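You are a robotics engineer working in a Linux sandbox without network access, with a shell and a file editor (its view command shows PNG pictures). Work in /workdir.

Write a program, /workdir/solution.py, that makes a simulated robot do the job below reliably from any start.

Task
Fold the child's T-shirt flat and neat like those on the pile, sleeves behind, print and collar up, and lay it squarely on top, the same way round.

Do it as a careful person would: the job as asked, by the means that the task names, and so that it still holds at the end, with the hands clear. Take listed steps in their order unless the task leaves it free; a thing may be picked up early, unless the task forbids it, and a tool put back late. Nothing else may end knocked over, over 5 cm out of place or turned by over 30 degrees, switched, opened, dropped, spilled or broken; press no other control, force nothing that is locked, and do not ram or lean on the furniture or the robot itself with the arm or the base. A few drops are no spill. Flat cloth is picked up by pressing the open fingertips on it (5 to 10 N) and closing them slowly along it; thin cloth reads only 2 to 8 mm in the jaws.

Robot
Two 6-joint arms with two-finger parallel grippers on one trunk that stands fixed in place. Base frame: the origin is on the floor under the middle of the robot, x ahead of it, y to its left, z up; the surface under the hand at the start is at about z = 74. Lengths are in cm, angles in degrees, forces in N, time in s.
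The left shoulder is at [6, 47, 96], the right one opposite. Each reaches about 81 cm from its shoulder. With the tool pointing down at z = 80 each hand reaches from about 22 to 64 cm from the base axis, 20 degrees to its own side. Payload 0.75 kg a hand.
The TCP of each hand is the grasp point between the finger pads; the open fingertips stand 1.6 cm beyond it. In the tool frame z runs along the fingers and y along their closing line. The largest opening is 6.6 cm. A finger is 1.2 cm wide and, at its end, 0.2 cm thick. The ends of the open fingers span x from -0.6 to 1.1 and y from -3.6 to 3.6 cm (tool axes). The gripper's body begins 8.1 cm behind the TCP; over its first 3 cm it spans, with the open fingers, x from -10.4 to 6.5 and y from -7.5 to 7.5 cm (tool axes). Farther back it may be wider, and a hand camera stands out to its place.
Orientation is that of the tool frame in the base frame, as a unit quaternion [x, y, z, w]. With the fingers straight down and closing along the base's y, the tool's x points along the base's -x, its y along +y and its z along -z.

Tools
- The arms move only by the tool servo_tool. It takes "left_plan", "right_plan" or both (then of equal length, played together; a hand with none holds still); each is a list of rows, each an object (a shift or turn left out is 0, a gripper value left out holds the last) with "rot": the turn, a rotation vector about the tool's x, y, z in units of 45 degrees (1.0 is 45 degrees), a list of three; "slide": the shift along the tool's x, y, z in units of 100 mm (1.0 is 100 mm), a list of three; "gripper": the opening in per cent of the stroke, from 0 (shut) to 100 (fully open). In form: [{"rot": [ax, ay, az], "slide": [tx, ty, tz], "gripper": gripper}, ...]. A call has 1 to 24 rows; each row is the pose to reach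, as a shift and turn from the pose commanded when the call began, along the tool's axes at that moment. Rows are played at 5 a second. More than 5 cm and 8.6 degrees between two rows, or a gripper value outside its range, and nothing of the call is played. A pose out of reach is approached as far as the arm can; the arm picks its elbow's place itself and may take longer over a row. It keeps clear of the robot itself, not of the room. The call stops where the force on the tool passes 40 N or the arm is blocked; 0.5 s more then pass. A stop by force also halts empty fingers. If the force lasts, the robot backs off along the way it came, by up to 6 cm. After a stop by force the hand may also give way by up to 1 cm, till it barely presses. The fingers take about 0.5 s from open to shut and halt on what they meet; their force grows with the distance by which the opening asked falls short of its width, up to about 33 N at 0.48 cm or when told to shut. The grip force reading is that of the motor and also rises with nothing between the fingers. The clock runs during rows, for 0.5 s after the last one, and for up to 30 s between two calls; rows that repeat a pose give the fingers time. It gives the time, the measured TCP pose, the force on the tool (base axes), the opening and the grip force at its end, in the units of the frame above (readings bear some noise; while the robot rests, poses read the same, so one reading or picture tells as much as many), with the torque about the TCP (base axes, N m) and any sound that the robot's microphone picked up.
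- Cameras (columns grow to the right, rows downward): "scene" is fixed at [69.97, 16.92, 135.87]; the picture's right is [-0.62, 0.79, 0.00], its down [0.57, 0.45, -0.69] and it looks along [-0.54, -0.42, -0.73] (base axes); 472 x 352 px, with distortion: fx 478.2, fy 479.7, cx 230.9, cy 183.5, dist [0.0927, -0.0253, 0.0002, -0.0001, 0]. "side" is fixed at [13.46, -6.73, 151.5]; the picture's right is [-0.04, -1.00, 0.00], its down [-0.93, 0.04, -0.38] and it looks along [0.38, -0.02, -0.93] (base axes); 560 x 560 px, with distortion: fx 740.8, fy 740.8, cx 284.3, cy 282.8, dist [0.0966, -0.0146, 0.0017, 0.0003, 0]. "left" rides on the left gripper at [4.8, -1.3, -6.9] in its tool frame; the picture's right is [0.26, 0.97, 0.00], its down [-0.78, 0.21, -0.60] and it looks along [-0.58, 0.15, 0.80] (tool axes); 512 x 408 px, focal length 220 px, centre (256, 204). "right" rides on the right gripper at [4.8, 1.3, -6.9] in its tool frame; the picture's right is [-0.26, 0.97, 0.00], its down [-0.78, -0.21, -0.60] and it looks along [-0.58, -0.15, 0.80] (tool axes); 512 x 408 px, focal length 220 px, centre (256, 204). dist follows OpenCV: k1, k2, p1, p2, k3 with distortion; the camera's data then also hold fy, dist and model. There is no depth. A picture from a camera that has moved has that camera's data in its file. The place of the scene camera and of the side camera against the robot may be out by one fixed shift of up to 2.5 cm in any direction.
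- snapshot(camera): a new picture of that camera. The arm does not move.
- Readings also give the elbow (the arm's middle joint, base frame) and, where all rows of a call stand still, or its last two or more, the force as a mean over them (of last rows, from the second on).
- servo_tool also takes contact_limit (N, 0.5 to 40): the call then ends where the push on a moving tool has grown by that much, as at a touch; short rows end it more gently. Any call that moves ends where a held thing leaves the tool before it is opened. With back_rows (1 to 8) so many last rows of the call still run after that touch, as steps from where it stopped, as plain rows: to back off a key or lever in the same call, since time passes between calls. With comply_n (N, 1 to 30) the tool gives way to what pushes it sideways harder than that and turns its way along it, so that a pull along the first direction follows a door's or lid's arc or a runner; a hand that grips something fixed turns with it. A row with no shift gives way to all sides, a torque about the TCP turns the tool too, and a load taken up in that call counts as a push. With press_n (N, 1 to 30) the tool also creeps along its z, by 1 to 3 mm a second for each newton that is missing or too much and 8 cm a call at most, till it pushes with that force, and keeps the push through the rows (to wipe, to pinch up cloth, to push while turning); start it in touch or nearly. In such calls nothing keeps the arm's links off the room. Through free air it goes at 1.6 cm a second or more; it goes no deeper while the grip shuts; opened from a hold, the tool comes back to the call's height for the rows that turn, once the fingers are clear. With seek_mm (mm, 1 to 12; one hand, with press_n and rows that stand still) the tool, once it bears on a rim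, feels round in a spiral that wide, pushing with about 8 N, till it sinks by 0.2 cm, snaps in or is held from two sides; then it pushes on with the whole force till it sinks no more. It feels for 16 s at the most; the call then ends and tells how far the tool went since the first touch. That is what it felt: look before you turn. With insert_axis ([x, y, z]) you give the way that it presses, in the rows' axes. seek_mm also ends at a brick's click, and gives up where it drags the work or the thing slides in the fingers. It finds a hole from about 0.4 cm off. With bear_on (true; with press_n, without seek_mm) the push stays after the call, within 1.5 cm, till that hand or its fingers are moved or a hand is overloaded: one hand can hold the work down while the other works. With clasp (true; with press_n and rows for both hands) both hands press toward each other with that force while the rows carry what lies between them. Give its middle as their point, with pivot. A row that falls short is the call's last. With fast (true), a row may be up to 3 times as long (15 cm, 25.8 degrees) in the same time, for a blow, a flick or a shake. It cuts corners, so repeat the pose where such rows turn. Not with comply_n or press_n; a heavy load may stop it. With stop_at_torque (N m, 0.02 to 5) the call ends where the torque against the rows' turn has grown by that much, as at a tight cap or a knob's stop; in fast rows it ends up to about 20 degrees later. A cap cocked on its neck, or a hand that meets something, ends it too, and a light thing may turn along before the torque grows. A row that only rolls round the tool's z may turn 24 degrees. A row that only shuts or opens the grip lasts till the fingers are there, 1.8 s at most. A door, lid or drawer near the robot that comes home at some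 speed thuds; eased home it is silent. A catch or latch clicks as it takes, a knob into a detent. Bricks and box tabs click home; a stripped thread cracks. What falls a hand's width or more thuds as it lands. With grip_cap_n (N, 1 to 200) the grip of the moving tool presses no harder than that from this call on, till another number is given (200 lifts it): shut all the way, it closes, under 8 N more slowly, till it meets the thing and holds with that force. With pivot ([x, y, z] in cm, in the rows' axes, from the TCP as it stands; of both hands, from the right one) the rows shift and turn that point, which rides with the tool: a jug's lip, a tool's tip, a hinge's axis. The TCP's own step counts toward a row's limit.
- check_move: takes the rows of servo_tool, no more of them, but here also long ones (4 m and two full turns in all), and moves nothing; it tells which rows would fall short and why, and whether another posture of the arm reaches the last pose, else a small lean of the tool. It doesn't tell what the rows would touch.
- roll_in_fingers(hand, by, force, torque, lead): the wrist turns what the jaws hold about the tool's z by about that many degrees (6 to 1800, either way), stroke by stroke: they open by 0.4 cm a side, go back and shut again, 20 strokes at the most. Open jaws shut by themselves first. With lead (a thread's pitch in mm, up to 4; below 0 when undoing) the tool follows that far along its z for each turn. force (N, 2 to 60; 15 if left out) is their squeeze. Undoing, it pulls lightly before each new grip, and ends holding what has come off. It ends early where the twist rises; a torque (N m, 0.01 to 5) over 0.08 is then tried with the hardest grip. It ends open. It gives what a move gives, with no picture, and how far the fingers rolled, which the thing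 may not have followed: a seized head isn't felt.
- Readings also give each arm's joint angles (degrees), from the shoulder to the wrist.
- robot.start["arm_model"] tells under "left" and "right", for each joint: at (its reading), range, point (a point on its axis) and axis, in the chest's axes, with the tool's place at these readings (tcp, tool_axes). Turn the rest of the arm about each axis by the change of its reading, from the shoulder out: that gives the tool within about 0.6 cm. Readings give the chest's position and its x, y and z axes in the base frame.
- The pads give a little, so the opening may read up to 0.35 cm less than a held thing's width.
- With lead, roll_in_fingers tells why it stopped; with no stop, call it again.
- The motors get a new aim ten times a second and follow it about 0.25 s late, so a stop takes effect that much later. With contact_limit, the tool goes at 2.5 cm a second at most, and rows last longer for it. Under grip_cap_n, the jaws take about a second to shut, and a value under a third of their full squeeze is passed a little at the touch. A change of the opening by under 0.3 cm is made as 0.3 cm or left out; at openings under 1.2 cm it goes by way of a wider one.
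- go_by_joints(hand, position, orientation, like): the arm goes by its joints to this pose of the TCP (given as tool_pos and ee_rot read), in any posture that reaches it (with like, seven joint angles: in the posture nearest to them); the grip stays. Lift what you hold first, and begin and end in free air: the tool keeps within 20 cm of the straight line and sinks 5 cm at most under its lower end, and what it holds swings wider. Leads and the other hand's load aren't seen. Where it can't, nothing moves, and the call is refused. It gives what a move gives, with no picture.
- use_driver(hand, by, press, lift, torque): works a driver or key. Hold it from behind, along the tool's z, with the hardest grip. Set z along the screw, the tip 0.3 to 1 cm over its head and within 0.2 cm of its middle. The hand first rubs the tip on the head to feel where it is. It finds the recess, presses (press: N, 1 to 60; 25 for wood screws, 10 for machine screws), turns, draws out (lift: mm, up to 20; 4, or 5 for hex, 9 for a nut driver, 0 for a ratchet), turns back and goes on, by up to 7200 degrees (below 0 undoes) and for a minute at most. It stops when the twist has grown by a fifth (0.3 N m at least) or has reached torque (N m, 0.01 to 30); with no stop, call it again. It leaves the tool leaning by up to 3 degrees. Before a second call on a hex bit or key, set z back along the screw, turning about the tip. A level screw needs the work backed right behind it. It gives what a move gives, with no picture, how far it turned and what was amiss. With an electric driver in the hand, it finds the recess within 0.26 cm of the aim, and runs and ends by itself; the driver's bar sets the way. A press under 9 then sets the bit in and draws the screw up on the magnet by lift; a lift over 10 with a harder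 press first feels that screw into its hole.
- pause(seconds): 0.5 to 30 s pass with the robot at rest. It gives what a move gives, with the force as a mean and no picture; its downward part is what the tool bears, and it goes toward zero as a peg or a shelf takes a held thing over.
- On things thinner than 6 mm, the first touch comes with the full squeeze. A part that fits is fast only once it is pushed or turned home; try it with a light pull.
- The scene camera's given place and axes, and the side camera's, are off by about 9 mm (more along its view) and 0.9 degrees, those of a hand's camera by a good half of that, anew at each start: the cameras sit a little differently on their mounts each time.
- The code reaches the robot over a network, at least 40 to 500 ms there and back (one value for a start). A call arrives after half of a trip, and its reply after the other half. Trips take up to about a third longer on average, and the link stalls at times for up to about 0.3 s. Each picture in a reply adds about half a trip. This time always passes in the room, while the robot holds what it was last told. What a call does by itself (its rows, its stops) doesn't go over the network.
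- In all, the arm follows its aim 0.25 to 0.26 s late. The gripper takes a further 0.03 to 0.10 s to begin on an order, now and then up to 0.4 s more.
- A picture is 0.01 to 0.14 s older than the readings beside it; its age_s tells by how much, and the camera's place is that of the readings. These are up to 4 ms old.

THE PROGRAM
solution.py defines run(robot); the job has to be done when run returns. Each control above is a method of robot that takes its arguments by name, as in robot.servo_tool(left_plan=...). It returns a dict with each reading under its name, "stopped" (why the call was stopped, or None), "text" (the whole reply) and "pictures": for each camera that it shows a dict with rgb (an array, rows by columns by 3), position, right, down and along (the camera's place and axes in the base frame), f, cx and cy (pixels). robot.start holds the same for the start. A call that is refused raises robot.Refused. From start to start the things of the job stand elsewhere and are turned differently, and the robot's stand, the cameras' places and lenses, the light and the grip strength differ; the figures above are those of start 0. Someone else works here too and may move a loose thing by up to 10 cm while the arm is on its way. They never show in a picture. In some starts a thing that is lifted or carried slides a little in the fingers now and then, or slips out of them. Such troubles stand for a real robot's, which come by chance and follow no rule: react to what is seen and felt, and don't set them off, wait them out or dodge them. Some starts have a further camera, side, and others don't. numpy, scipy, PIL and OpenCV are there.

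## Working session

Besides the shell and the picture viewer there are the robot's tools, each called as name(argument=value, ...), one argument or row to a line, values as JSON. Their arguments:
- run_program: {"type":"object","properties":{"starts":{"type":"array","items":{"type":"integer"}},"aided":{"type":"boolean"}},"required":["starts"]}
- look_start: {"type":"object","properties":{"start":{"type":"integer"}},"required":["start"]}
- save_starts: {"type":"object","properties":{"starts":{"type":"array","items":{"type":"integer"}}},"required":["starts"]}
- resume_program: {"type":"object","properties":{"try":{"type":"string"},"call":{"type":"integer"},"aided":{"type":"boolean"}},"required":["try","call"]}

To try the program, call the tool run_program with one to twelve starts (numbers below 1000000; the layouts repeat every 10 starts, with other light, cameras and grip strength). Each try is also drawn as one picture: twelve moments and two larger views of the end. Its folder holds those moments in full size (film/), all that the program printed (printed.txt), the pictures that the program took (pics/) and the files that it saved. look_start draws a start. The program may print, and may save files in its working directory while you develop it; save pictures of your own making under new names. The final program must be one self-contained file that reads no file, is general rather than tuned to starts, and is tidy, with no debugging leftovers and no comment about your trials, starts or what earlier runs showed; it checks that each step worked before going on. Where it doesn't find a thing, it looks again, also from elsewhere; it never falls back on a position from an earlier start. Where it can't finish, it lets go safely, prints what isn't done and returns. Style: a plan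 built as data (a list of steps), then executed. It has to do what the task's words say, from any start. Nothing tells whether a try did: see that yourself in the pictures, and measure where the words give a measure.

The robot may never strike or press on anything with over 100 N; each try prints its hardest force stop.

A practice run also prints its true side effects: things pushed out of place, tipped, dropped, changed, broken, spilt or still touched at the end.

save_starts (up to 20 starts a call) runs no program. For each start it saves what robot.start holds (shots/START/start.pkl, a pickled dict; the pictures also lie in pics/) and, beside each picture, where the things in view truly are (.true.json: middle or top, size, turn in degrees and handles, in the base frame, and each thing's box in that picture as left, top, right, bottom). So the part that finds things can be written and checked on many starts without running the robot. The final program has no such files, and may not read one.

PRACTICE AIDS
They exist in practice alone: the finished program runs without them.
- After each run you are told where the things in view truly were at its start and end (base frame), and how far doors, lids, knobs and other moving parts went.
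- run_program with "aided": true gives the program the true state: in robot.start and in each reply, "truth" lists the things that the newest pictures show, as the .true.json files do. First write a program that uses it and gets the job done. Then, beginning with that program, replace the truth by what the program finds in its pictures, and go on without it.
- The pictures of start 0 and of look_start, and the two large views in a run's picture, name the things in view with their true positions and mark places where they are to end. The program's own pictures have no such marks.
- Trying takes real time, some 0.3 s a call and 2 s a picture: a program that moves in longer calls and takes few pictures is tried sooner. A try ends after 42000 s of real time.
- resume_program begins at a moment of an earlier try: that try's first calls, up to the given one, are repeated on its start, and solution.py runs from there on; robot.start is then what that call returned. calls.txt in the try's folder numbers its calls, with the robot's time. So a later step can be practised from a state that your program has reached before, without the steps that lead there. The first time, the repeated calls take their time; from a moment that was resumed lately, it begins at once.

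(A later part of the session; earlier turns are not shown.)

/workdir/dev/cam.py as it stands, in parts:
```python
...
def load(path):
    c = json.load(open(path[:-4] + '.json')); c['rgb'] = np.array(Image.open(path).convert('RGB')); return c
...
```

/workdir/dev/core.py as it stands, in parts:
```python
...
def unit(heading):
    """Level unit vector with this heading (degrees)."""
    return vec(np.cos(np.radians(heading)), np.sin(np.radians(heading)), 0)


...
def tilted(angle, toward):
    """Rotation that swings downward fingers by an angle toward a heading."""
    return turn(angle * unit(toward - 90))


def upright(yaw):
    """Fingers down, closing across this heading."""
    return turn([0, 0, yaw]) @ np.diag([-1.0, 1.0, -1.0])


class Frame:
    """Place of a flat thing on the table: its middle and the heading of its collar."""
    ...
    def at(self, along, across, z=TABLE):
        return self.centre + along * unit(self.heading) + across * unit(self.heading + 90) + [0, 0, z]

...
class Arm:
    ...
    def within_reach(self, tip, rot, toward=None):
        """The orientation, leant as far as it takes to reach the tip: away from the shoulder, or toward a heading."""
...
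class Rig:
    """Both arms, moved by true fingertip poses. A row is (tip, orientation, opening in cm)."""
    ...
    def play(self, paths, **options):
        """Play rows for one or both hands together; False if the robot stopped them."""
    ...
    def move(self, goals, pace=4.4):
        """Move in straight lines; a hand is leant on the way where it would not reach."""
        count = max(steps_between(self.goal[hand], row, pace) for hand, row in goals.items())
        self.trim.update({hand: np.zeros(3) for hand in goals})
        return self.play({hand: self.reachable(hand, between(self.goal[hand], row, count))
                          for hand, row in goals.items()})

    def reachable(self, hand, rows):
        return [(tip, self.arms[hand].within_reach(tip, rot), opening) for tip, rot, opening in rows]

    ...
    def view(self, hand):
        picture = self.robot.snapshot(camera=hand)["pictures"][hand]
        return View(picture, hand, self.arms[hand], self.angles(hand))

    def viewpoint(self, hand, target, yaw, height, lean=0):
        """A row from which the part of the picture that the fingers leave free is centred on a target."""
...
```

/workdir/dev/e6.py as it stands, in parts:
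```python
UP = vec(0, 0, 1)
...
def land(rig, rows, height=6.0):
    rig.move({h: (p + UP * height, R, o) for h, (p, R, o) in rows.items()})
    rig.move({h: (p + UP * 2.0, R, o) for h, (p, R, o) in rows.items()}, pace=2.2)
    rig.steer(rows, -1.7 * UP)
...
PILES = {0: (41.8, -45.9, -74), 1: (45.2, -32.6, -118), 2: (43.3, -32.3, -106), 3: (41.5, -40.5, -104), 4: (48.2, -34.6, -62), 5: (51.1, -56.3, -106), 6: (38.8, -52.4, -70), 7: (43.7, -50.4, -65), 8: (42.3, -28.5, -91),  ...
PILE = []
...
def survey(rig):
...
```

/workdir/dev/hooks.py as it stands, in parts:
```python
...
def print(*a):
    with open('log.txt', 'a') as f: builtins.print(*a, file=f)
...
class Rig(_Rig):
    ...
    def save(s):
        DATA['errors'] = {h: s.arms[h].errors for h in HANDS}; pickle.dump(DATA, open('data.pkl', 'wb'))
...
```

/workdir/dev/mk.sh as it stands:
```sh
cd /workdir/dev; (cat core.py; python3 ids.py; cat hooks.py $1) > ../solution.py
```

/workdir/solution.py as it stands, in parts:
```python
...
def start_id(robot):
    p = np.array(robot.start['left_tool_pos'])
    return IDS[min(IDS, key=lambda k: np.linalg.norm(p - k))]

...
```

View /workdir/start0/pics/000_scene.png

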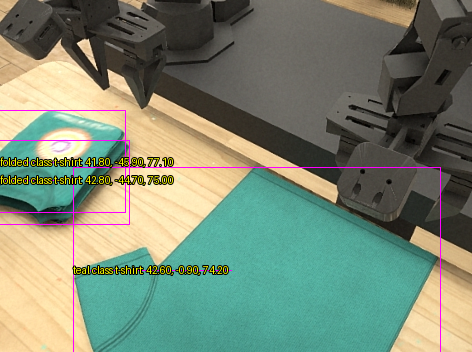

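View /workdir/runs/006_start0/film.png

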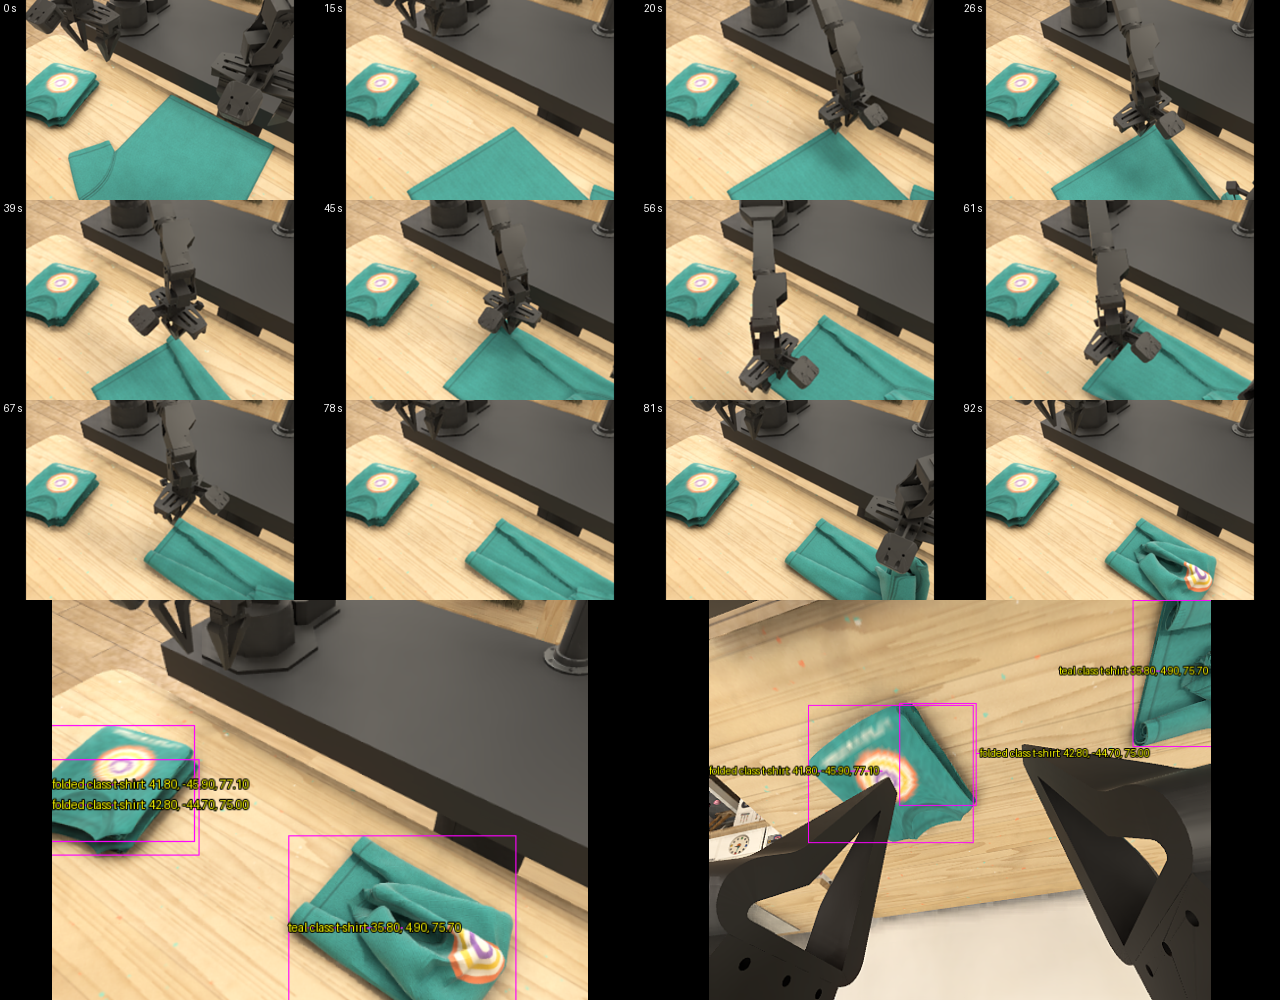

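```bash
cd /workdir; cat shots/0/pics/000_side.true.json | python3 -c "import json,sys; print(json.dumps(json.load(sys.stdin)))"; cat dev/m.py; cat dev/ids.py; ls runs/006_start0 runs/006_start0/pics; cat dev/e5.py
```

```text
{"time_s": 0.0, "things": [{"name": "teal class t-shirt", "centre": [42.6, -0.9, 74.2], "corners": [[19.0, 15.1, 74.2], [20.0, -18.2, 74.2], [54.8, -25.8, 74.3], [53.3, 24.7, 74.3]], "top_z": 75.0, "own_corners": [[20.0, -18.2, 74.2], [19.0, 15.1, 74.2], [53.3, 24.7, 74.3], [54.8, -25.8, 74.3]], "lies_open": 1.0, "neck": [62.9, -0.3, 74.2], "box": [14, 143, 434, 545]}, {"name": "folded class t-shirt", "centre": [41.8, -45.9, 77.1], "size": [18.9, 22.9, 2.1], "yaw": -74.0, "tilt": 0, "foot_top_z": [76.1, 78.2], "box": [521, 231, 569, 342]}, {"name": "folded class t-shirt", "centre": [42.8, -44.7, 75.0], "size": [18.9, 22.9, 2.1], "yaw": -77.0, "tilt": 0, "foot_top_z": [73.8, 76.2], "box": [509, 251, 569, 381]}]}
import sys
from PIL import Image, ImageDraw
# usage: m.py out cols size files...
out, cols, size = sys.argv[1], int(sys.argv[2]), int(sys.argv[3]); fs = sys.argv[4:]
ims=[]
for f in fs:
    im = Image.open(f).convert('RGB'); k = size/max(im.size); ims.append(im.resize((int(im.width*k), int(im.height*k)), Image.LANCZOS))
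rows = (len(fs)+cols-1)//cols
hs=[max(i.height for i in ims[r*cols:(r+1)*cols]) for r in range(rows)]
W = Image.new('RGB', (cols*size, sum(hs)))
for i, (f,im) in enumerate(zip(fs,ims)):
    x,y=(i%cols)*size, sum(hs[:i//cols])
    W.paste(im, (x,y)); ImageDraw.Draw(W).text((x+3,y+3), f.split('/')[-1], fill='red')
W.save(out)
import pickle, glob
ids = {tuple(pickle.load(open(f,'rb'))['left_tool_pos']): int(f.split('/')[-2]) for f in glob.glob('/workdir/shots/*/start.pkl')}
print("IDS =", ids)
print("def start_id(robot):\n    p = np.array(robot.start['left_tool_pos'])\n    return IDS[min(IDS, key=lambda k: np.linalg.norm(p - k))]")
runs/006_start0:
calls.txt
data.pkl
film
film.png
log.txt
pics
printed.txt
solution.py

runs/006_start0/pics:
000_left.json
000_left.png
000_right.json
000_right.png
000_scene.json
000_scene.png
000_side.json
000_side.png
006_side.json
006_side.png
009_left.json
009_left.png
010_right.json
010_right.png
013_side.json
013_side.png
019_left.json
019_left.png
020_right.json
020_right.png
023_side.json
023_side.png
024_scene.json
024_scene.png
027_left.json
027_left.png
028_right.json
028_right.png
032_left.json
032_left.png
033_right.json
033_right.png
035_side.json
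035_side.png
042_side.json
042_side.png
045_left.json
045_left.png
046_right.json
046_right.png
048_side.json
048_side.png
055_left.json
055_left.png
056_right.json
056_right.png
058_side.json
058_side.png
060_scene.json
060_scene.png
063_left.json
063_left.png
064_right.json
064_right.png
068_left.json
068_left.png
069_right.json
069_right.png
072_side.json
072_side.png
078_left.json
078_left.png
080_side.json
080_side.png
081_scene.json
081_scene.png
084_left.json
084_left.png
088_left.json
088_left.png
089_right.json
089_right.png
091_side.json
091_side.png
DATA = []
def frame_of(truth, mode):
    t = [x for x in truth if 'own_corners' in x][0]; c = np.array(t['own_corners'])[:, :2]; neck = np.array(t['neck'][:2])
    if mode == "flat":
        hem = (c[0] + c[1]) / 2; yaw = head(neck - hem)
    else:
        yaw = head(neck - c[0]) - head(A(42.5, 16.65)); hem = c[0] + 16.65 * unit(yaw + 90)
    return hem + 22.5 * unit(yaw), yaw
def P(fr, a, b, z=TZ): return A(*(fr[0] + (a - 22.5) * unit(fr[1]) + b * unit(fr[1] + 90)), z)
def keep(g, h, tag):
    pic = g.r.snapshot(camera=h)["pictures"][h]; g.n += 1
    DATA.append(dict(tag=tag, hand=h, pic=pic, q=g.last[h + "_joint angles"], pos=g.last[h + "_tool_pos"], rot=g.last[h + "_ee_rot"], width=g.last[h + "_grip_width"]))
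def fix(g):
    for h in HANDS:
        p, R = g.pose(h); c, C = g.cmd[h]; z = C.apply([0, 0, 1]); g.cmd[h] = (c + z * ((p - c) @ z), C)
def look(g, x, tag, y=(24, -10)):
    g.both({h: (A(x, yy, 98), lean(h, A(x, yy, 98), orient(0)), 100) for h, yy in zip(HANDS, y)}, step=4.8, tag="look")
    for h in HANDS: keep(g, h, tag)
    g.both({"left": (A(30, 42, 96), orient(0)), "right": (A(30, -34, 96), orient(0))}, step=4.8, tag="clear")
    fix(g); r = g.snap("side"); DATA[-1]["truth"] = r["truth"]
    pickle.dump(dict(data=DATA, start=g.r.start), open("data.pkl", "wb"))
    return r["truth"]
def steer(g, goals, tag="steer"):
    """move by the measured error"""
    g.both({h: (g.cmd[h][0] + p - g.pose(h)[0],) for h, p in goals.items()}, step=1.0, tag=tag)
def land(g, spots):
    g.both({h: (p + A(0, 0, 6), R, o) for h, (p, R, o) in spots.items()}, step=4.8, tag="over")
    g.both({h: (p + A(0, 0, 1.8),) for h, (p, R, o) in spots.items()}, step=2.5, tag="above")
    steer(g, {h: p + A(0, 0, 0.3) for h, (p, R, o) in spots.items()}, "down")
def slide(g, f0, f1, pts, V, rows, yaw0):
    def at(h, t):
        fr = (f0[0] + (f1[0] - f0[0]) * np.minimum(1, t * V.get("lead", A(1, 1))), f0[1] + (f1[1] - f0[1]) * t)
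        tip = P(fr, *pts[h]); return tip, lean(h, tip, orient(fr[1] + yaw0), 57)
    land(g, {h: (*at(h, 0), 0) for h in HANDS})
    off = {h: g.cmd[h][0] - at(h, 0)[0] for h in HANDS}; paths = {}
    for h, o in zip(HANDS, HANDS[::-1]):
        paths[h] = [(*g.cmd[h], 0)] * 3
        for t in np.linspace(0, 1, rows + 1):
            p, R = at(h, t); e = p - at(o, t)[0]
            paths[h].append((p + off[h] + e / np.linalg.norm(e) * V["spread"] * (0.5 + 0.5 * t), R, 0))
    g.play(paths, "slide", press_n=4)
    for h in HANDS: g.resync(h)
    g.snap("side")
    g.both({h: (g.cmd[h][0] + A(0, 0, 5),) for h in HANDS}, step=2.5, tag="off")
def fold(g, jobs, V, rows):
    """jobs: hand -> (inner point, inward heading, end point, travel heading, yaw, yaw change, height)"""
    w = V["open"] * 0.066
    land(g, {h: (p - A(*unit(n), 0) * w / 2, lean(h, p - A(*unit(n), 0) * w / 2, orient(yaw), 58.5), V["open"]) for h, (p, n, e, m, yaw, dy, k) in jobs.items()})
    paths = {}
    for h, (p, n, *_) in jobs.items():
        c, C = g.cmd[h]; paths[h] = [(c, C, V["open"])] * 3 + [(c + A(*unit(n), 0) * w / 2 * (1 - o / V["open"]), C, o) for o in (*np.linspace(V["open"], 21, 5)[1:], 0, 0)]
    g.play(paths, "pinch", press_n=6)
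    for h in jobs: g.resync(h); keep(g, h, "pinched")
    paths = {}
    for h, (p, n, e, m, yaw, dy, k) in jobs.items():
        c, C = g.cmd[h]; paths[h] = []; d = np.linalg.norm(e - p) / 2
        for t in np.linspace(0, 1, rows + 1)[1:]:
            s = (1 - np.cos(np.pi * t)) / 2; q = c + (e - c) * s + A(0, 0, k * d * np.sin(np.pi * t))
            paths[h].append((q, lean(h, q, orient(yaw + dy * s), 57.5), 0))
    half = rows // 2
    g.play({h: v[:half] for h, v in paths.items()}, "arc1"); g.snap("side", "scene")
    g.play({h: v[half:] for h, v in paths.items()}, "arc2")
    steer(g, {h: j[2] for h, j in jobs.items()})
    for h in jobs: keep(g, h, "laid")
    paths = {}
    for h, (p, n, e, m, *_) in jobs.items():
        c, C = g.cmd[h]; f = A(*unit(m), 0); o = 45; c1 = c + f * o * 0.033
        paths[h] = [(c + f * o * 0.033 * t, C, o * t) for t in (0.5, 1, 1)] + [(c1 + f * V["brush"] * t + A(0, 0, 0.4 * t), C, o) for t in (0.33, 0.67, 1)] + [(c1 + f * V["brush"] + A(0, 0, z), C, o) for z in (2, 4, 7)]
    g.play({h: [(p, lean(h, p, R, 58), o) for p, R, o in v] for h, v in paths.items()}, "release")
def side_fold(g, fr, s, V):
    """s = +1 near (left) side, -1 far side"""
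    p0, p1 = P(fr, 0, s * V["w0"] + s * .25), P(fr, 42, s * V["w1"] + s * .25); e = (p1 - p0) / np.linalg.norm(p1 - p0)
    mirror = lambda p, z: 2 * (p0 + e * ((p - p0) @ e)) - p + A(0, 0, z)
    n = fr[1] - s * 90; tw = s * V["twist"]; ins = V["inside"]
    pl = P(fr, V["cuff"], s * (20.25 + (V["cuff"] - 24.8) * 0.61)) + A(*unit(n + tw), 0) * ins; pr = P(fr, 1.8, s * (16.65 - ins))
    z = V["z"] + (0.4 if s < 0 else 0)
    fold(g, {"left": (pl, n + tw, mirror(pl, z + (0.3 if s < 0 else 0)), n - tw, fr[1] + tw, -2 * tw, V["k"]), "right": (pr, n, mirror(pr, z), n, fr[1], 0, V["k"])}, V, 16)
BASE = dict(spread=1.0, open=65, inside=2.5, cuff=31.5, twist=0, k=0.7, z=1.2, brush=3, w0=7.6, w1=9.3, half="A")
VAR = {0: dict(half="B", w0=8.6), 1: dict(twist=25), 2: dict(k=0.5, brush=1.0), 3: dict(k=0.9, cuff=32.5, spread=2.0), 4: dict(inside=1.6, open=55, spread=0.5),
       5: dict(half="B", twist=25, z=0.8, w0=8.6), 8: dict(inside=3.2, open=80, z=1.8), 9: dict(half="B", cuff=30, inside=2.0, w0=8.6)}
def run(robot):
    g = Rig(robot); V = {**BASE, **VAR[start_id(robot)]}; print(V)
    fr = frame_of(robot.start["truth"], "flat")
    slide(g, fr, (A(47.5, 11), 75), {"left": (36.5, 14), "right": (6.5, -13.5)}, {**V, "lead": A(2.5, 1.5)}, 20, -15)
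    fr = frame_of(look(g, 38, "turned"), "flat"); print(fr)
    side_fold(g, fr, 1, V)
    fr = frame_of(look(g, 42, "fold1"), "half"); print(fr)
    f1 = (A(34, 16 if V["half"] == "A" else 13), 90)
    slide(g, fr, f1, {"left": (36, 6), "right": (4, 5)}, {**V, "spread": V["spread"] / 2}, 9, -90)
    fr = frame_of(look(g, 34, "dragged"), "half"); print(fr)
    side_fold(g, fr, -1, V)
    look(g, 30, "fold2")
    ins = V["inside"]
    if V["half"] == "A": job = (P(fr, ins, 0), fr[1], P(fr, 43.5 - ins, 0, TZ + 2.4), fr[1], fr[1] - 90, 0, 0.75)
    else: job = (P(fr, 40.5, 0), fr[1] + 180, P(fr, 3.5, 0, TZ + 2.2), fr[1] + 180, fr[1] - 90, 0, 0.75)
    fold(g, {"left": job}, V, 20)
    look(g, 30, "half")
```

```bash
cd /workdir; python3 dev/m.py v/a.png 4 400 runs/006_start0/pics/072_side.png runs/006_start0/pics/080_side.png runs/006_start0/pics/081_scene.png runs/006_start0/pics/091_side.png runs/006_start1/pics/072_side.png runs/006_start1/pics/080_side.png runs/006_start1/pics/081_scene.png runs/006_start1/pics/091_side.png runs/006_start8/pics/072_side.png runs/006_start8/pics/080_side.png runs/006_start8/pics/081_scene.png runs/006_start8/pics/091_side.png; cat runs/006_start0/printed.txt | tail -20
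```

```text
Traceback (most recent call last):
  File "/workdir/dev/m.py", line 7, in <module>
    im = Image.open(f).convert('RGB'); k = size/max(im.size); ims.append(im.resize((int(im.width*k), int(im.height*k)), Image.LANCZOS))
         ~~~~~~~~~~^^^
FileNotFoundError: [Errno 2] No such file or directory: 'runs/006_start1/pics/080_side.png'
```

View /workdir/v/a.png

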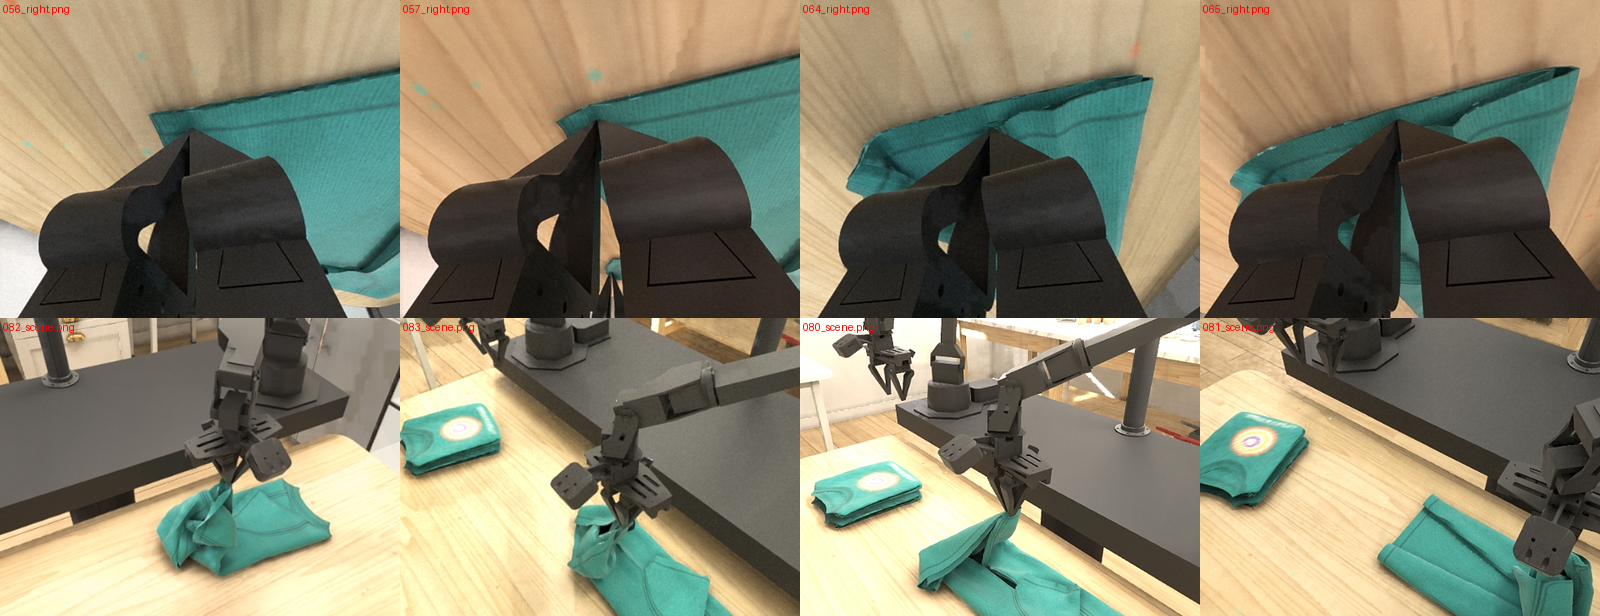

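```bash
cd /workdir; fs=""; for k in 0 1 8 9; do fs="$fs $(ls runs/006_start$k/pics/*_side.png | tail -3) $(ls runs/006_start$k/pics/*_scene.png | tail -1)"; done; python3 dev/m.py v/a.png 4 400 $fs; cat runs/006_start0/log.txt | cut -c1-220 | tail -40
```

```text
[51] arc2 real=65 t=63.3
    l p=[32.03 21.71 75.64] e=[ 0.54 -0.52 -0.26] re=[-0.9 -0.6 -0.1] F=[1.9, -0.5, 4.8] w=0.29 g=6.0
    r p=[38.77 -7.61 74.84] e=[ 0.61  0.11 -0.76] re=[-0.3 -0.3  0. ] F=[1.3, 1.7, 3.0] w=0.03 g=0.0
[52] steer real=26 t=64.1
    l p=[31.15 22.51 75.07] e=[ 0.21 -0.24 -1.09] re=[-0.1  0.2 -0.1] F=[7.4, -6.0, -6.9] w=0.29 g=5.9
    r p=[38.05 -8.05 74.34] e=[ 0.49 -0.23 -2.02] re=[-1.2  0.2  0. ] F=[11.3, 12.7, -2.2] w=0.03 g=0.2
[55] release real=66 t=66.9
    l p=[26.43 22.94 81.88] e=[-0.03  0.19 -1.28] re=[-0.2  0.5 -0.3] F=[-0.4, -0.1, -7.3] w=3.02 g=0.1
    r p=[33.17 -8.3  81.02] e=[ 0.09 -0.47 -2.34] re=[-1.6  0.5  0.2] F=[0.1, 0.1, -7.0] w=2.95 g=0.0
[56] look real=8 t=69.9
    l p=[30.18 24.09 96.57] e=[ 0.18  0.09 -1.43] re=[0.3 0.8 0.2] F=[1.0, -1.7, -6.8] w=6.59 g=0.0
    r p=[ 30.45 -10.14  95.87] e=[ 0.45 -0.14 -2.13] re=[-1.4  0.3  0.3] F=[2.7, 0.5, -7.1] w=6.55 g=0.0
[59] clear real=4 t=72.1
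    l p=[30.12 41.68 94.96] e=[ 0.12 -0.32 -1.04] re=[-0.6  0.3  0.1] F=[8.2, -2.1, 1.6] w=6.59 g=0.1
    r p=[ 30.32 -33.82  94.97] e=[ 0.32  0.18 -1.03] re=[-0.1  0.1  0. ] F=[8.6, 4.4, 2.5] w=6.55 g=0.0
   TRUTH {'centre': [35.4, 13.3, 74.8], 'top_z': 76.9, 'own_corners': [[43.3, -8.5, 75.0], [28.3, -9.3, 74.6], [39.1, 21.8, 76.1], [29.9, 25.9, 75.6]], 'lies_open': 0.51, 'neck': [35.0, 33.3, 74.2]}
[61] over real=3 t=73.7
    l p=[34.7  32.71 80.15] e=[ 0.13 -0.24  0.15] re=[-0.7  0.3 -0.1] F=[-6.5, 3.4, 2.1] w=4.3 g=0.0
[62] above real=2 t=74.7
    l p=[35.1  32.55 76.3 ] e=[ 0.53 -0.4   0.5 ] re=[-0.9 -0.3  0. ] F=[1.7, -1.0, 4.2] w=4.3 g=0.1
[63] down real=10 t=76.0
    l p=[34.55 32.79 74.31] e=[ 0.51 -0.56  0.51] re=[-0.9 -0.3  0. ] F=[1.0, -0.8, 5.5] w=4.3 g=0.2
[64] pinch real=68 t=78.4
    l p=[34.64 31.12 74.04] e=[ 0.6  -0.08  0.24] re=[-1.3 -0.5  0.3] F=[-4.8, 5.4, 10.1] w=0.27 g=3.8
[66] arc1 real=66 t=81.2
    l p=[34.5  12.3  88.73] e=[ 0.2  -0.2  -0.14] re=[-0.6  0.1 -0.1] F=[-7.2, 8.0, -1.0] w=0.17 g=32.5
   TRUTH {'centre': [35.5, 10.3, 76.9], 'top_z': 90.0, 'own_corners': [[43.2, -8.1, 74.9], [28.2, -8.7, 74.6], [39.7, 16.3, 77.6], [32.4, 10.1, 76.3]], 'lies_open': 0.36, 'neck': [34.7, 13.4, 89.8]}
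[69] arc2 real=78 t=84.2
    l p=[35.01 -6.11 76.24] e=[0.46 0.08 0.04] re=[0.5 0.2 0.1] F=[-8.9, 15.8, 3.7] w=0.17 g=33.1
[70] steer real=27 t=85.0
    l p=[34.75 -6.44 76.25] e=[ 0.66 -0.17  0.1 ] re=[ 0.3  0.1 -0.1] F=[0.7, -1.5, 2.6] w=0.17 g=32.9
[72] release real=51 t=87.6
    l p=[ 34.3  -10.76  81.53] e=[ 0.21 -0.01 -1.62] re=[1.1 0.2 0.2] F=[10.0, -22.0, -4.3] w=2.94 g=0.1
[73] look real=6 t=89.8
    l p=[30.31 23.81 97.86] e=[ 0.31 -0.19 -0.14] re=[-0.6  0.1  0.3] F=[6.9, -6.6, 0.3] w=6.57 g=0.0
    r p=[29.8  -9.83 98.03] e=[-0.2   0.17  0.03] re=[-0.2 -0.3  0.3] F=[-5.8, -11.3, -4.0] w=6.55 g=0.1
[76] clear real=4 t=92.0
    l p=[30.45 41.72 95.77] e=[ 0.45 -0.28 -0.23] re=[-0.7  0.5  0.3] F=[7.8, -1.9, 2.6] w=6.57 g=0.2
    r p=[ 30.02 -33.96  96.22] e=[0.02 0.04 0.22] re=[-0.1  0.   0. ] F=[9.2, 4.6, 1.8] w=6.55 g=0.1
   TRUTH {'centre': [35.8, 4.9, 75.7], 'top_z': 80.4, 'own_corners': [[43.2, -8.1, 74.8], [28.2, -8.8, 74.6], [40.2, 8.2, 75.8], [32.0, 7.9, 74.8]], 'lies_open': 0.29, 'neck': [36.2, -4.9, 74.7]}
```

View /workdir/v/a.png

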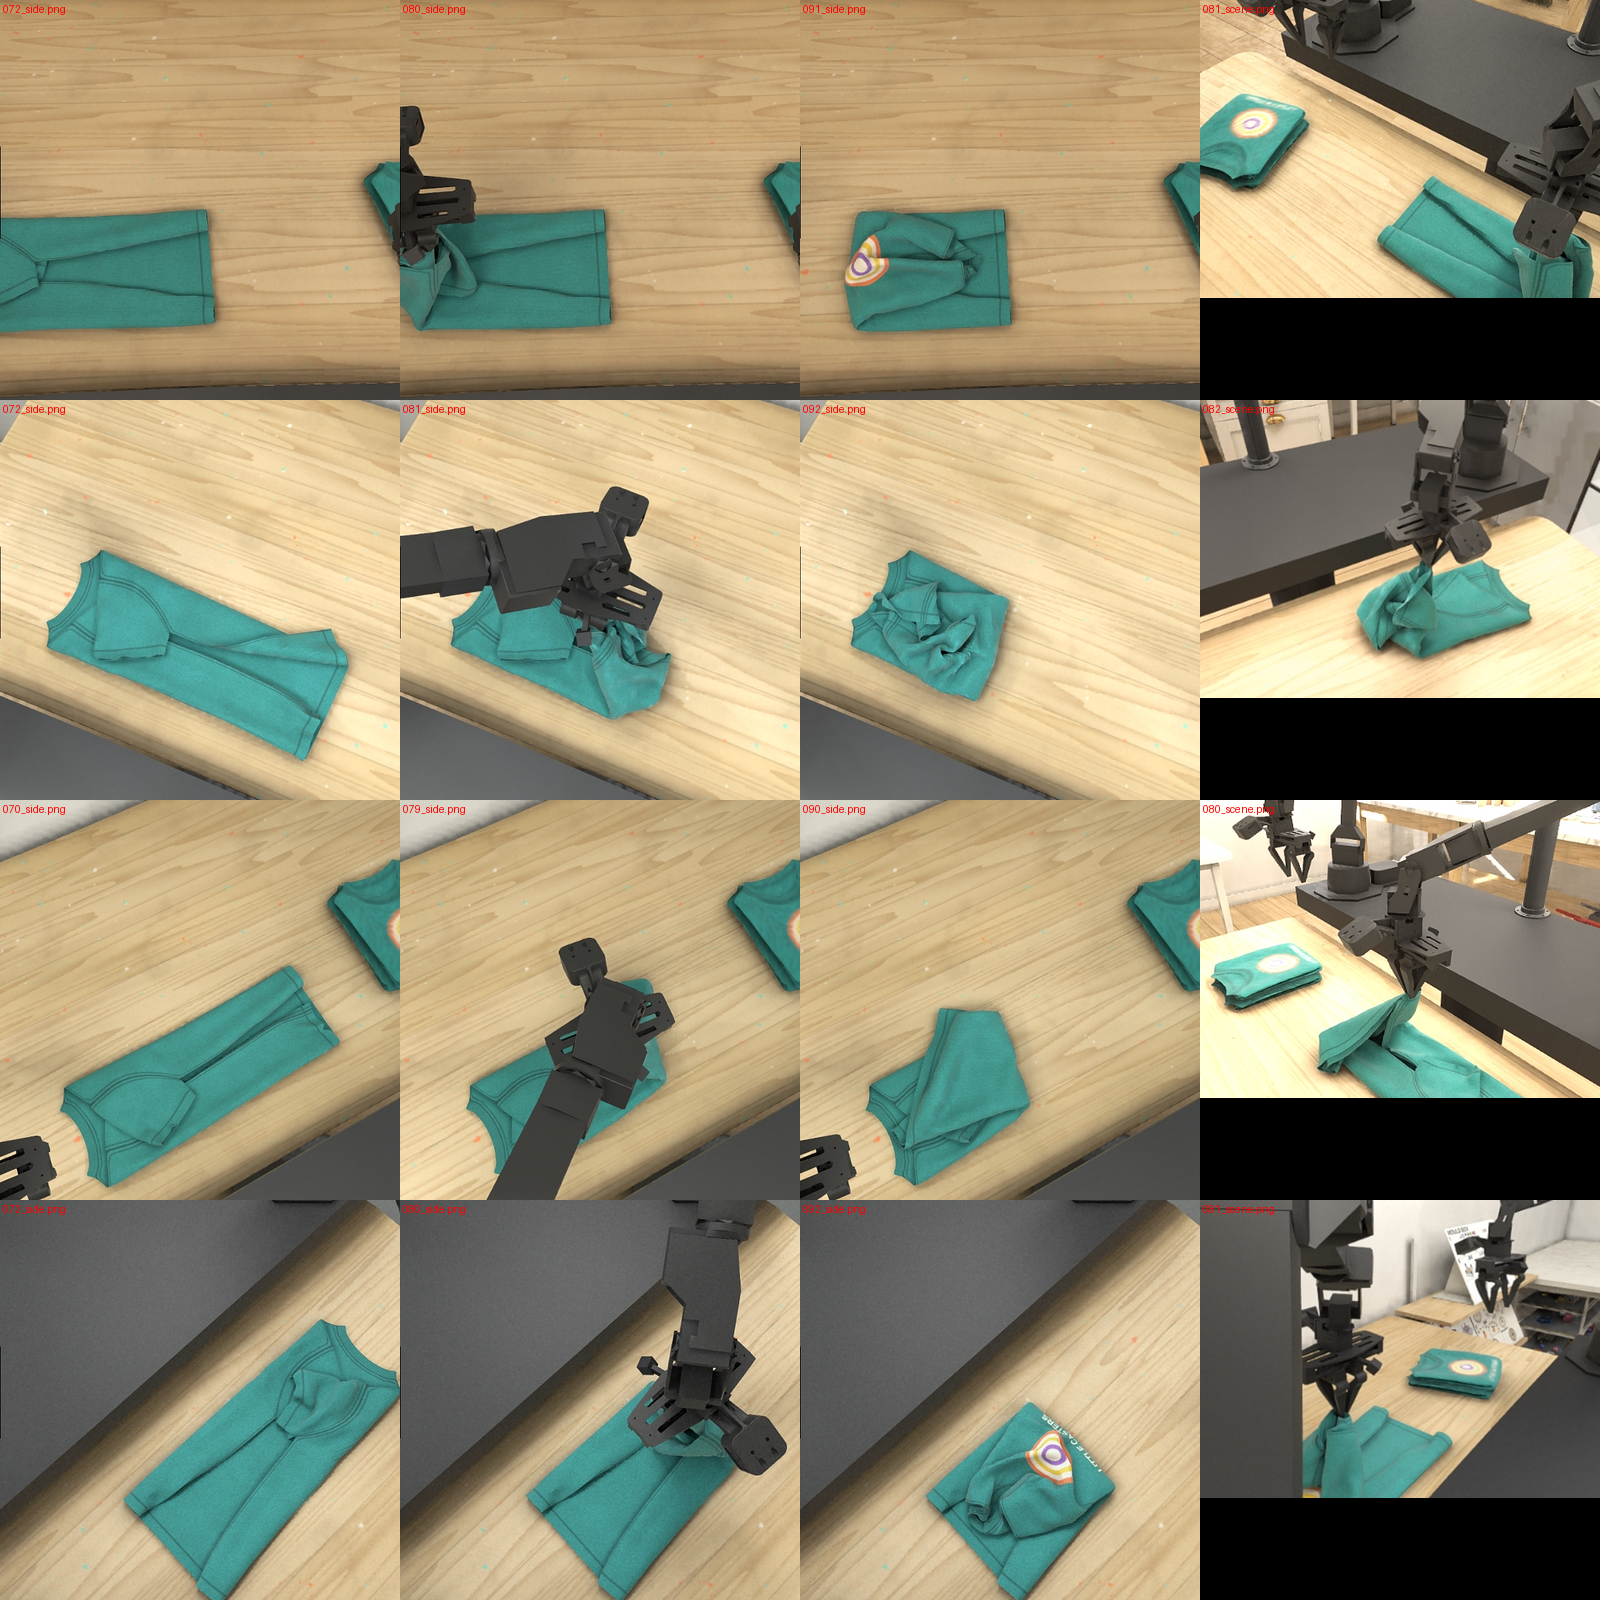

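```bash
cd /workdir/dev; python3 - <<'E'
s=open('e6.py').read()
head=s[:s.index('def run(robot):')]
open('e7.py','w').write(head+'''def piles(rig):
    return [(t['centre'], t['yaw'], t['tilt']) for t in rig.robot.truth if 'yaw' in t]
def run(robot):
    rig = Rig(robot); k = start_id(robot)
    x, y, yaw = PILES[k % 10]; pile = Frame(x, y, yaw + 90); PILE[:] = [pile]
    try:
        fr = survey(rig); rig.tag = "pile"
        for yaw, ht in ((70, 24), (0, 30), (-60, 24)): rig.move({"right": rig.viewpoint("right", pile.at(0, 0, 78), yaw, ht)}); rig.view("right")
        print(piles(rig)); lean = (0, 20)[k % 2]; z = 74.9
        rig.tag = "push"; way = pile.heading + 90; p = pile.at(0, -14, z); R = tilted(lean, way) @ upright(way)
        land(rig, {"right": (p, R, 6.6)}, 10)
        for i in (1, 2): rig.play({"right": rig.reachable("right", [(p + unit(way) * s, R, 6.6) for s in np.linspace(9 * i - 9, 9 * i, 6)[1:]])}); rig.view("right"); print(piles(rig))
        rig.move({"right": (p + unit(way) * 16 + UP * 12, R, 6.6)})
        pile = Frame(*pile.at(0, 13.5)[:2], pile.heading)
        rig.move({"right": rig.viewpoint("right", pile.at(0, 0, 78), 60, 26)}); rig.view("right"); print(piles(rig))
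        way = pile.heading - 90; p = pile.at(0, 14, z); R = tilted(lean, way) @ upright(way + 180)
        land(rig, {"right": (p, rig.arms["right"].within_reach(p, R), 6.6)}, 10)
        rig.play({"right": rig.reachable("right", [(p + unit(way) * s, R, 6.6) for s in np.linspace(0, 18, 11)[1:]])}); rig.view("right"); print(piles(rig))
        rig.move({"right": (p + unit(way) * 16 + UP * 12, R, 6.6)})
        rig.move({"right": rig.viewpoint("right", PILE[0].at(0, 0, 78), 0, 26)}); rig.view("right"); print(piles(rig))
    except GiveUp as e: print("GIVE UP", e)
    finally: rig.save()
''')
E
sh mk.sh e7.py; python3 fake.py 0 1 2 3 4 5 6 7 8 9
```

```text
start 0
  time 45 []
start 1
  time 41 []
start 2
  time 42 []
start 3
  time 42 []
start 4
  time 46 []
start 5
  time 42 []
start 6
  time 45 []
start 7
  time 45 []
start 8
  time 42 []
start 9
  time 45 []
```

run_program(
  starts=[10,11,12,13,14,15,16,17,18,19],
  aided=true,
)

```text
start 10: the program ran to its end; ended at 54 s after 36 calls; force stops 0; side effects: none; picture: runs/007_start10/film.png
truly, at the start (base frame, cm): teal class t-shirt middle [42.6, -0.9, 74.2], its own corners (two of the hem, then the upper outer ends) [[20.0, -18.2, 74.2], [19.0, 15.1, 74.2], [53.3, 24.7, 74.3], [54.8, -25.7, 74.3]], the middle of its top edge [62.9, -0.3, 74.2], 100% lying open; folded class t-shirt middle [41.9, -45.9, 77.1], turned -74.0 degrees; folded class t-shirt middle [42.8, -44.7, 75.0], turned -77.0 degrees
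truly, at the end (base frame, cm): teal class t-shirt middle [42.6, -0.9, 74.2], its own corners (two of the hem, then the upper outer ends) [[20.0, -18.2, 74.2], [19.0, 15.1, 74.2], [53.3, 24.7, 74.3], [54.9, -25.7, 74.3]], the middle of its top edge [62.9, -0.3, 74.2], 100% lying open; folded class t-shirt middle [42.0, -46.5, 77.1], turned -77.0 degrees; folded class t-shirt middle [43.1, -45.4, 75.0], turned -77.0 degrees

start 11: the program ran to its end; ended at 50 s after 36 calls; force stops 0; side effects: none; picture: runs/007_start11/film.png
truly, at the start (base frame, cm): teal class t-shirt middle [42.3, 14.7, 74.2], its own corners (two of the hem, then the upper outer ends) [[19.4, -2.3, 74.2], [18.9, 31.0, 74.2], [53.3, 40.1, 74.2], [54.2, -10.3, 74.3]], the middle of its top edge [62.6, 15.0, 74.2], 100% lying open; folded class t-shirt middle [45.2, -32.6, 77.1], turned -118.0 degrees; folded class t-shirt middle [46.1, -32.3, 75.0], turned -121.0 degrees
truly, at the end (base frame, cm): teal class t-shirt middle [42.5, 10.8, 74.2], its own corners (two of the hem, then the upper outer ends) [[17.1, -2.0, 73.8], [22.3, 30.9, 74.2], [57.8, 33.7, 74.2], [49.8, -15.7, 75.2]], the middle of its top edge [62.3, 7.4, 74.2], 100% lying open; folded class t-shirt middle [44.9, -33.3, 77.1], turned -124.0 degrees; folded class t-shirt middle [45.7, -33.4, 75.0], turned -122.0 degrees

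start 12: the program ran to its end; ended at 54 s after 36 calls; force stops 0; side effects: none; picture: runs/007_start12/film.png
truly, at the start (base frame, cm): teal class t-shirt middle [48.4, 10.5, 74.2], its own corners (two of the hem, then the upper outer ends) [[26.3, -7.4, 74.2], [24.3, 25.8, 74.2], [58.4, 36.4, 74.3], [61.3, -14.0, 74.3]], the middle of its top edge [68.7, 11.7, 74.2], 100% lying open; folded class t-shirt middle [43.3, -32.3, 77.1], turned -106.0 degrees; folded class t-shirt middle [44.3, -32.2, 75.0], turned -109.0 degrees
truly, at the end (base frame, cm): teal class t-shirt middle [48.4, -2.1, 74.2], its own corners (two of the hem, then the upper outer ends) [[22.7, -14.4, 74.2], [28.9, 18.3, 74.2], [63.5, 20.8, 74.2], [57.0, -27.0, 74.2]], the middle of its top edge [68.0, -5.5, 74.2], 100% lying open; folded class t-shirt middle [42.2, -32.6, 77.1], turned -109.0 degrees; folded class t-shirt middle [43.5, -32.8, 75.0], turned -109.0 degrees

start 13: the program ran to its end; ended at 51 s after 36 calls; force stops 0; side effects: none; picture: runs/007_start13/film.png
truly, at the start (base frame, cm): teal class t-shirt middle [45.1, 9.2, 74.2], its own corners (two of the hem, then the upper outer ends) [[24.0, -10.0, 74.2], [20.2, 23.1, 74.2], [53.7, 35.5, 74.3], [59.3, -14.6, 74.3]], the middle of its top edge [65.3, 11.4, 74.2], 100% lying open; folded class t-shirt middle [41.5, -40.5, 77.1], turned -104.0 degrees; folded class t-shirt middle [42.5, -40.6, 75.0], turned -107.0 degrees
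truly, at the end (base frame, cm): teal class t-shirt middle [45.1, 9.2, 74.2], its own corners (two of the hem, then the upper outer ends) [[24.0, -10.0, 74.2], [20.2, 23.1, 74.2], [53.7, 35.5, 74.3], [59.3, -14.6, 74.3]], the middle of its top edge [65.3, 11.4, 74.2], 100% lying open; folded class t-shirt middle [41.2, -40.8, 77.1], turned -108.0 degrees; folded class t-shirt middle [42.0, -41.5, 75.0], turned -108.0 degrees

start 14: the program ran to its end; ended at 57 s after 36 calls; force stops 0; side effects: none; picture: runs/007_start14/film.png
truly, at the start (base frame, cm): teal class t-shirt middle [47.2, 14.1, 74.2], its own corners (two of the hem, then the upper outer ends) [[27.6, -6.6, 74.2], [21.3, 26.1, 74.2], [53.7, 41.1, 74.3], [63.2, -8.5, 74.3]], the middle of its top edge [67.1, 18.0, 74.2], 100% lying open; folded class t-shirt middle [48.2, -34.6, 77.1], turned -62.0 degrees; folded class t-shirt middle [48.8, -34.2, 75.0], turned -65.0 degrees
truly, at the end (base frame, cm): teal class t-shirt middle [47.2, 14.1, 74.2], its own corners (two of the hem, then the upper outer ends) [[27.6, -6.6, 74.2], [21.3, 26.1, 74.2], [53.7, 41.1, 74.3], [63.2, -8.5, 74.3]], the middle of its top edge [67.1, 18.0, 74.2], 100% lying open; folded class t-shirt middle [47.1, -35.9, 77.1], turned -65.0 degrees; folded class t-shirt middle [48.2, -35.3, 75.0], turned -64.0 degrees

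start 15: the program ran to its end; ended at 51 s after 36 calls; force stops 0; side effects: none; picture: runs/007_start15/film.png
truly, at the start (base frame, cm): teal class t-shirt middle [43.8, -12.1, 74.2], its own corners (two of the hem, then the upper outer ends) [[22.1, -30.6, 74.2], [19.4, 2.5, 74.2], [53.2, 13.9, 74.3], [57.3, -36.4, 74.3]], the middle of its top edge [64.0, -10.5, 74.2], 100% lying open; folded class t-shirt middle [51.1, -56.3, 77.1], turned -106.0 degrees; folded class t-shirt middle [52.1, -56.2, 75.0], turned -108.0 degrees
truly, at the end (base frame, cm): teal class t-shirt middle [45.3, -22.5, 74.2], its own corners (two of the hem, then the upper outer ends) [[19.7, -35.0, 74.2], [25.5, -2.2, 74.2], [60.6, 0.4, 74.2], [52.0, -47.7, 76.0]], the middle of its top edge [65.0, -26.0, 74.2], 100% lying open; folded class t-shirt middle [50.4, -56.4, 77.1], turned -107.0 degrees; folded class t-shirt middle [51.0, -57.0, 75.0], turned -106.0 degrees

start 16: the program ran to its end; ended at 50 s after 36 calls; force stops 0; side effects: none; picture: runs/007_start16/film.png
truly, at the start (base frame, cm): teal class t-shirt middle [46.0, -8.2, 74.2], its own corners (two of the hem, then the upper outer ends) [[23.5, -25.7, 74.2], [22.3, 7.6, 74.2], [56.6, 17.5, 74.3], [58.4, -33.0, 74.3]], the middle of its top edge [66.3, -7.4, 74.2], 100% lying open; folded class t-shirt middle [38.8, -52.4, 77.1], turned -70.0 degrees; folded class t-shirt middle [39.6, -51.4, 75.0], turned -73.0 degrees
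truly, at the end (base frame, cm): teal class t-shirt middle [46.0, -8.2, 74.2], its own corners (two of the hem, then the upper outer ends) [[23.5, -25.7, 74.2], [22.3, 7.6, 74.2], [56.6, 17.5, 74.3], [58.4, -33.0, 74.3]], the middle of its top edge [66.3, -7.4, 74.2], 100% lying open; folded class t-shirt middle [37.9, -53.7, 77.1], turned -74.0 degrees; folded class t-shirt middle [39.3, -52.7, 75.0], turned -73.0 degrees

start 17: the program ran to its end; ended at 64 s after 36 calls; force stops 0; side effects: none; picture: runs/007_start17/film.png
truly, at the start (base frame, cm): teal class t-shirt middle [42.8, -4.4, 74.2], its own corners (two of the hem, then the upper outer ends) [[20.8, -22.5, 74.2], [18.6, 10.7, 74.2], [52.6, 21.6, 74.3], [55.9, -28.8, 74.3]], the middle of its top edge [63.0, -3.0, 74.2], 100% lying open
truly, at the end (base frame, cm): teal class t-shirt middle [42.8, -4.4, 74.2], its own corners (two of the hem, then the upper outer ends) [[20.8, -22.5, 74.2], [18.6, 10.7, 74.2], [52.6, 21.6, 74.3], [55.9, -28.8, 74.3]], the middle of its top edge [63.0, -3.0, 74.2], 100% lying open; folded class t-shirt middle [43.6, -50.6, 77.1], turned -67.0 degrees; folded class t-shirt middle [44.7, -50.6, 75.0], turned -68.0 degrees

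start 18: the program ran to its end; ended at 58 s after 36 calls; force stops 0; side effects: none; picture: runs/007_start18/film.png
truly, at the start (base frame, cm): teal class t-shirt middle [48.7, 9.5, 74.2], its own corners (two of the hem, then the upper outer ends) [[22.2, -1.1, 74.2], [30.2, 31.2, 74.2], [65.9, 31.2, 74.3], [53.8, -17.8, 74.3]], the middle of its top edge [68.4, 4.6, 74.2], 100% lying open; folded class t-shirt middle [42.3, -28.4, 77.1], turned -91.0 degrees; folded class t-shirt middle [43.3, -28.3, 75.0], turned -94.0 degrees
truly, at the end (base frame, cm): teal class t-shirt middle [47.1, -4.7, 74.4], its own corners (two of the hem, then the upper outer ends) [[22.1, -18.3, 74.2], [27.6, 14.5, 74.2], [61.2, 18.1, 74.2], [53.2, -22.1, 74.8]], the middle of its top edge [66.8, -8.1, 74.2], 95% lying open; folded class t-shirt middle [42.2, -28.9, 77.1], turned -94.0 degrees; folded class t-shirt middle [43.0, -29.5, 75.0], turned -94.0 degrees

start 19: the program ran to its end; ended at 52 s after 36 calls; force stops 0; side effects: none; picture: runs/007_start19/film.png
truly, at the start (base frame, cm): teal class t-shirt middle [43.3, 3.6, 74.2], its own corners (two of the hem, then the upper outer ends) [[20.5, -13.4, 74.2], [19.9, 19.9, 74.2], [54.3, 29.1, 74.3], [55.2, -21.4, 74.3]], the middle of its top edge [63.6, 4.0, 74.2], 100% lying open; folded class t-shirt middle [39.6, -35.3, 77.1], turned -72.0 degrees; folded class t-shirt middle [40.6, -34.2, 75.0], turned -75.0 degrees
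truly, at the end (base frame, cm): teal class t-shirt middle [43.3, -8.9, 74.4], its own corners (two of the hem, then the upper outer ends) [[27.0, -29.4, 74.2], [17.1, -2.0, 74.2], [45.8, 17.9, 74.3], [57.5, -24.2, 74.1]], the middle of its top edge [62.6, -2.9, 74.2], 92% lying open; folded class t-shirt middle [38.4, -36.0, 77.1], turned -78.0 degrees; folded class t-shirt middle [39.5, -35.5, 75.0], turned -79.0 degrees
```

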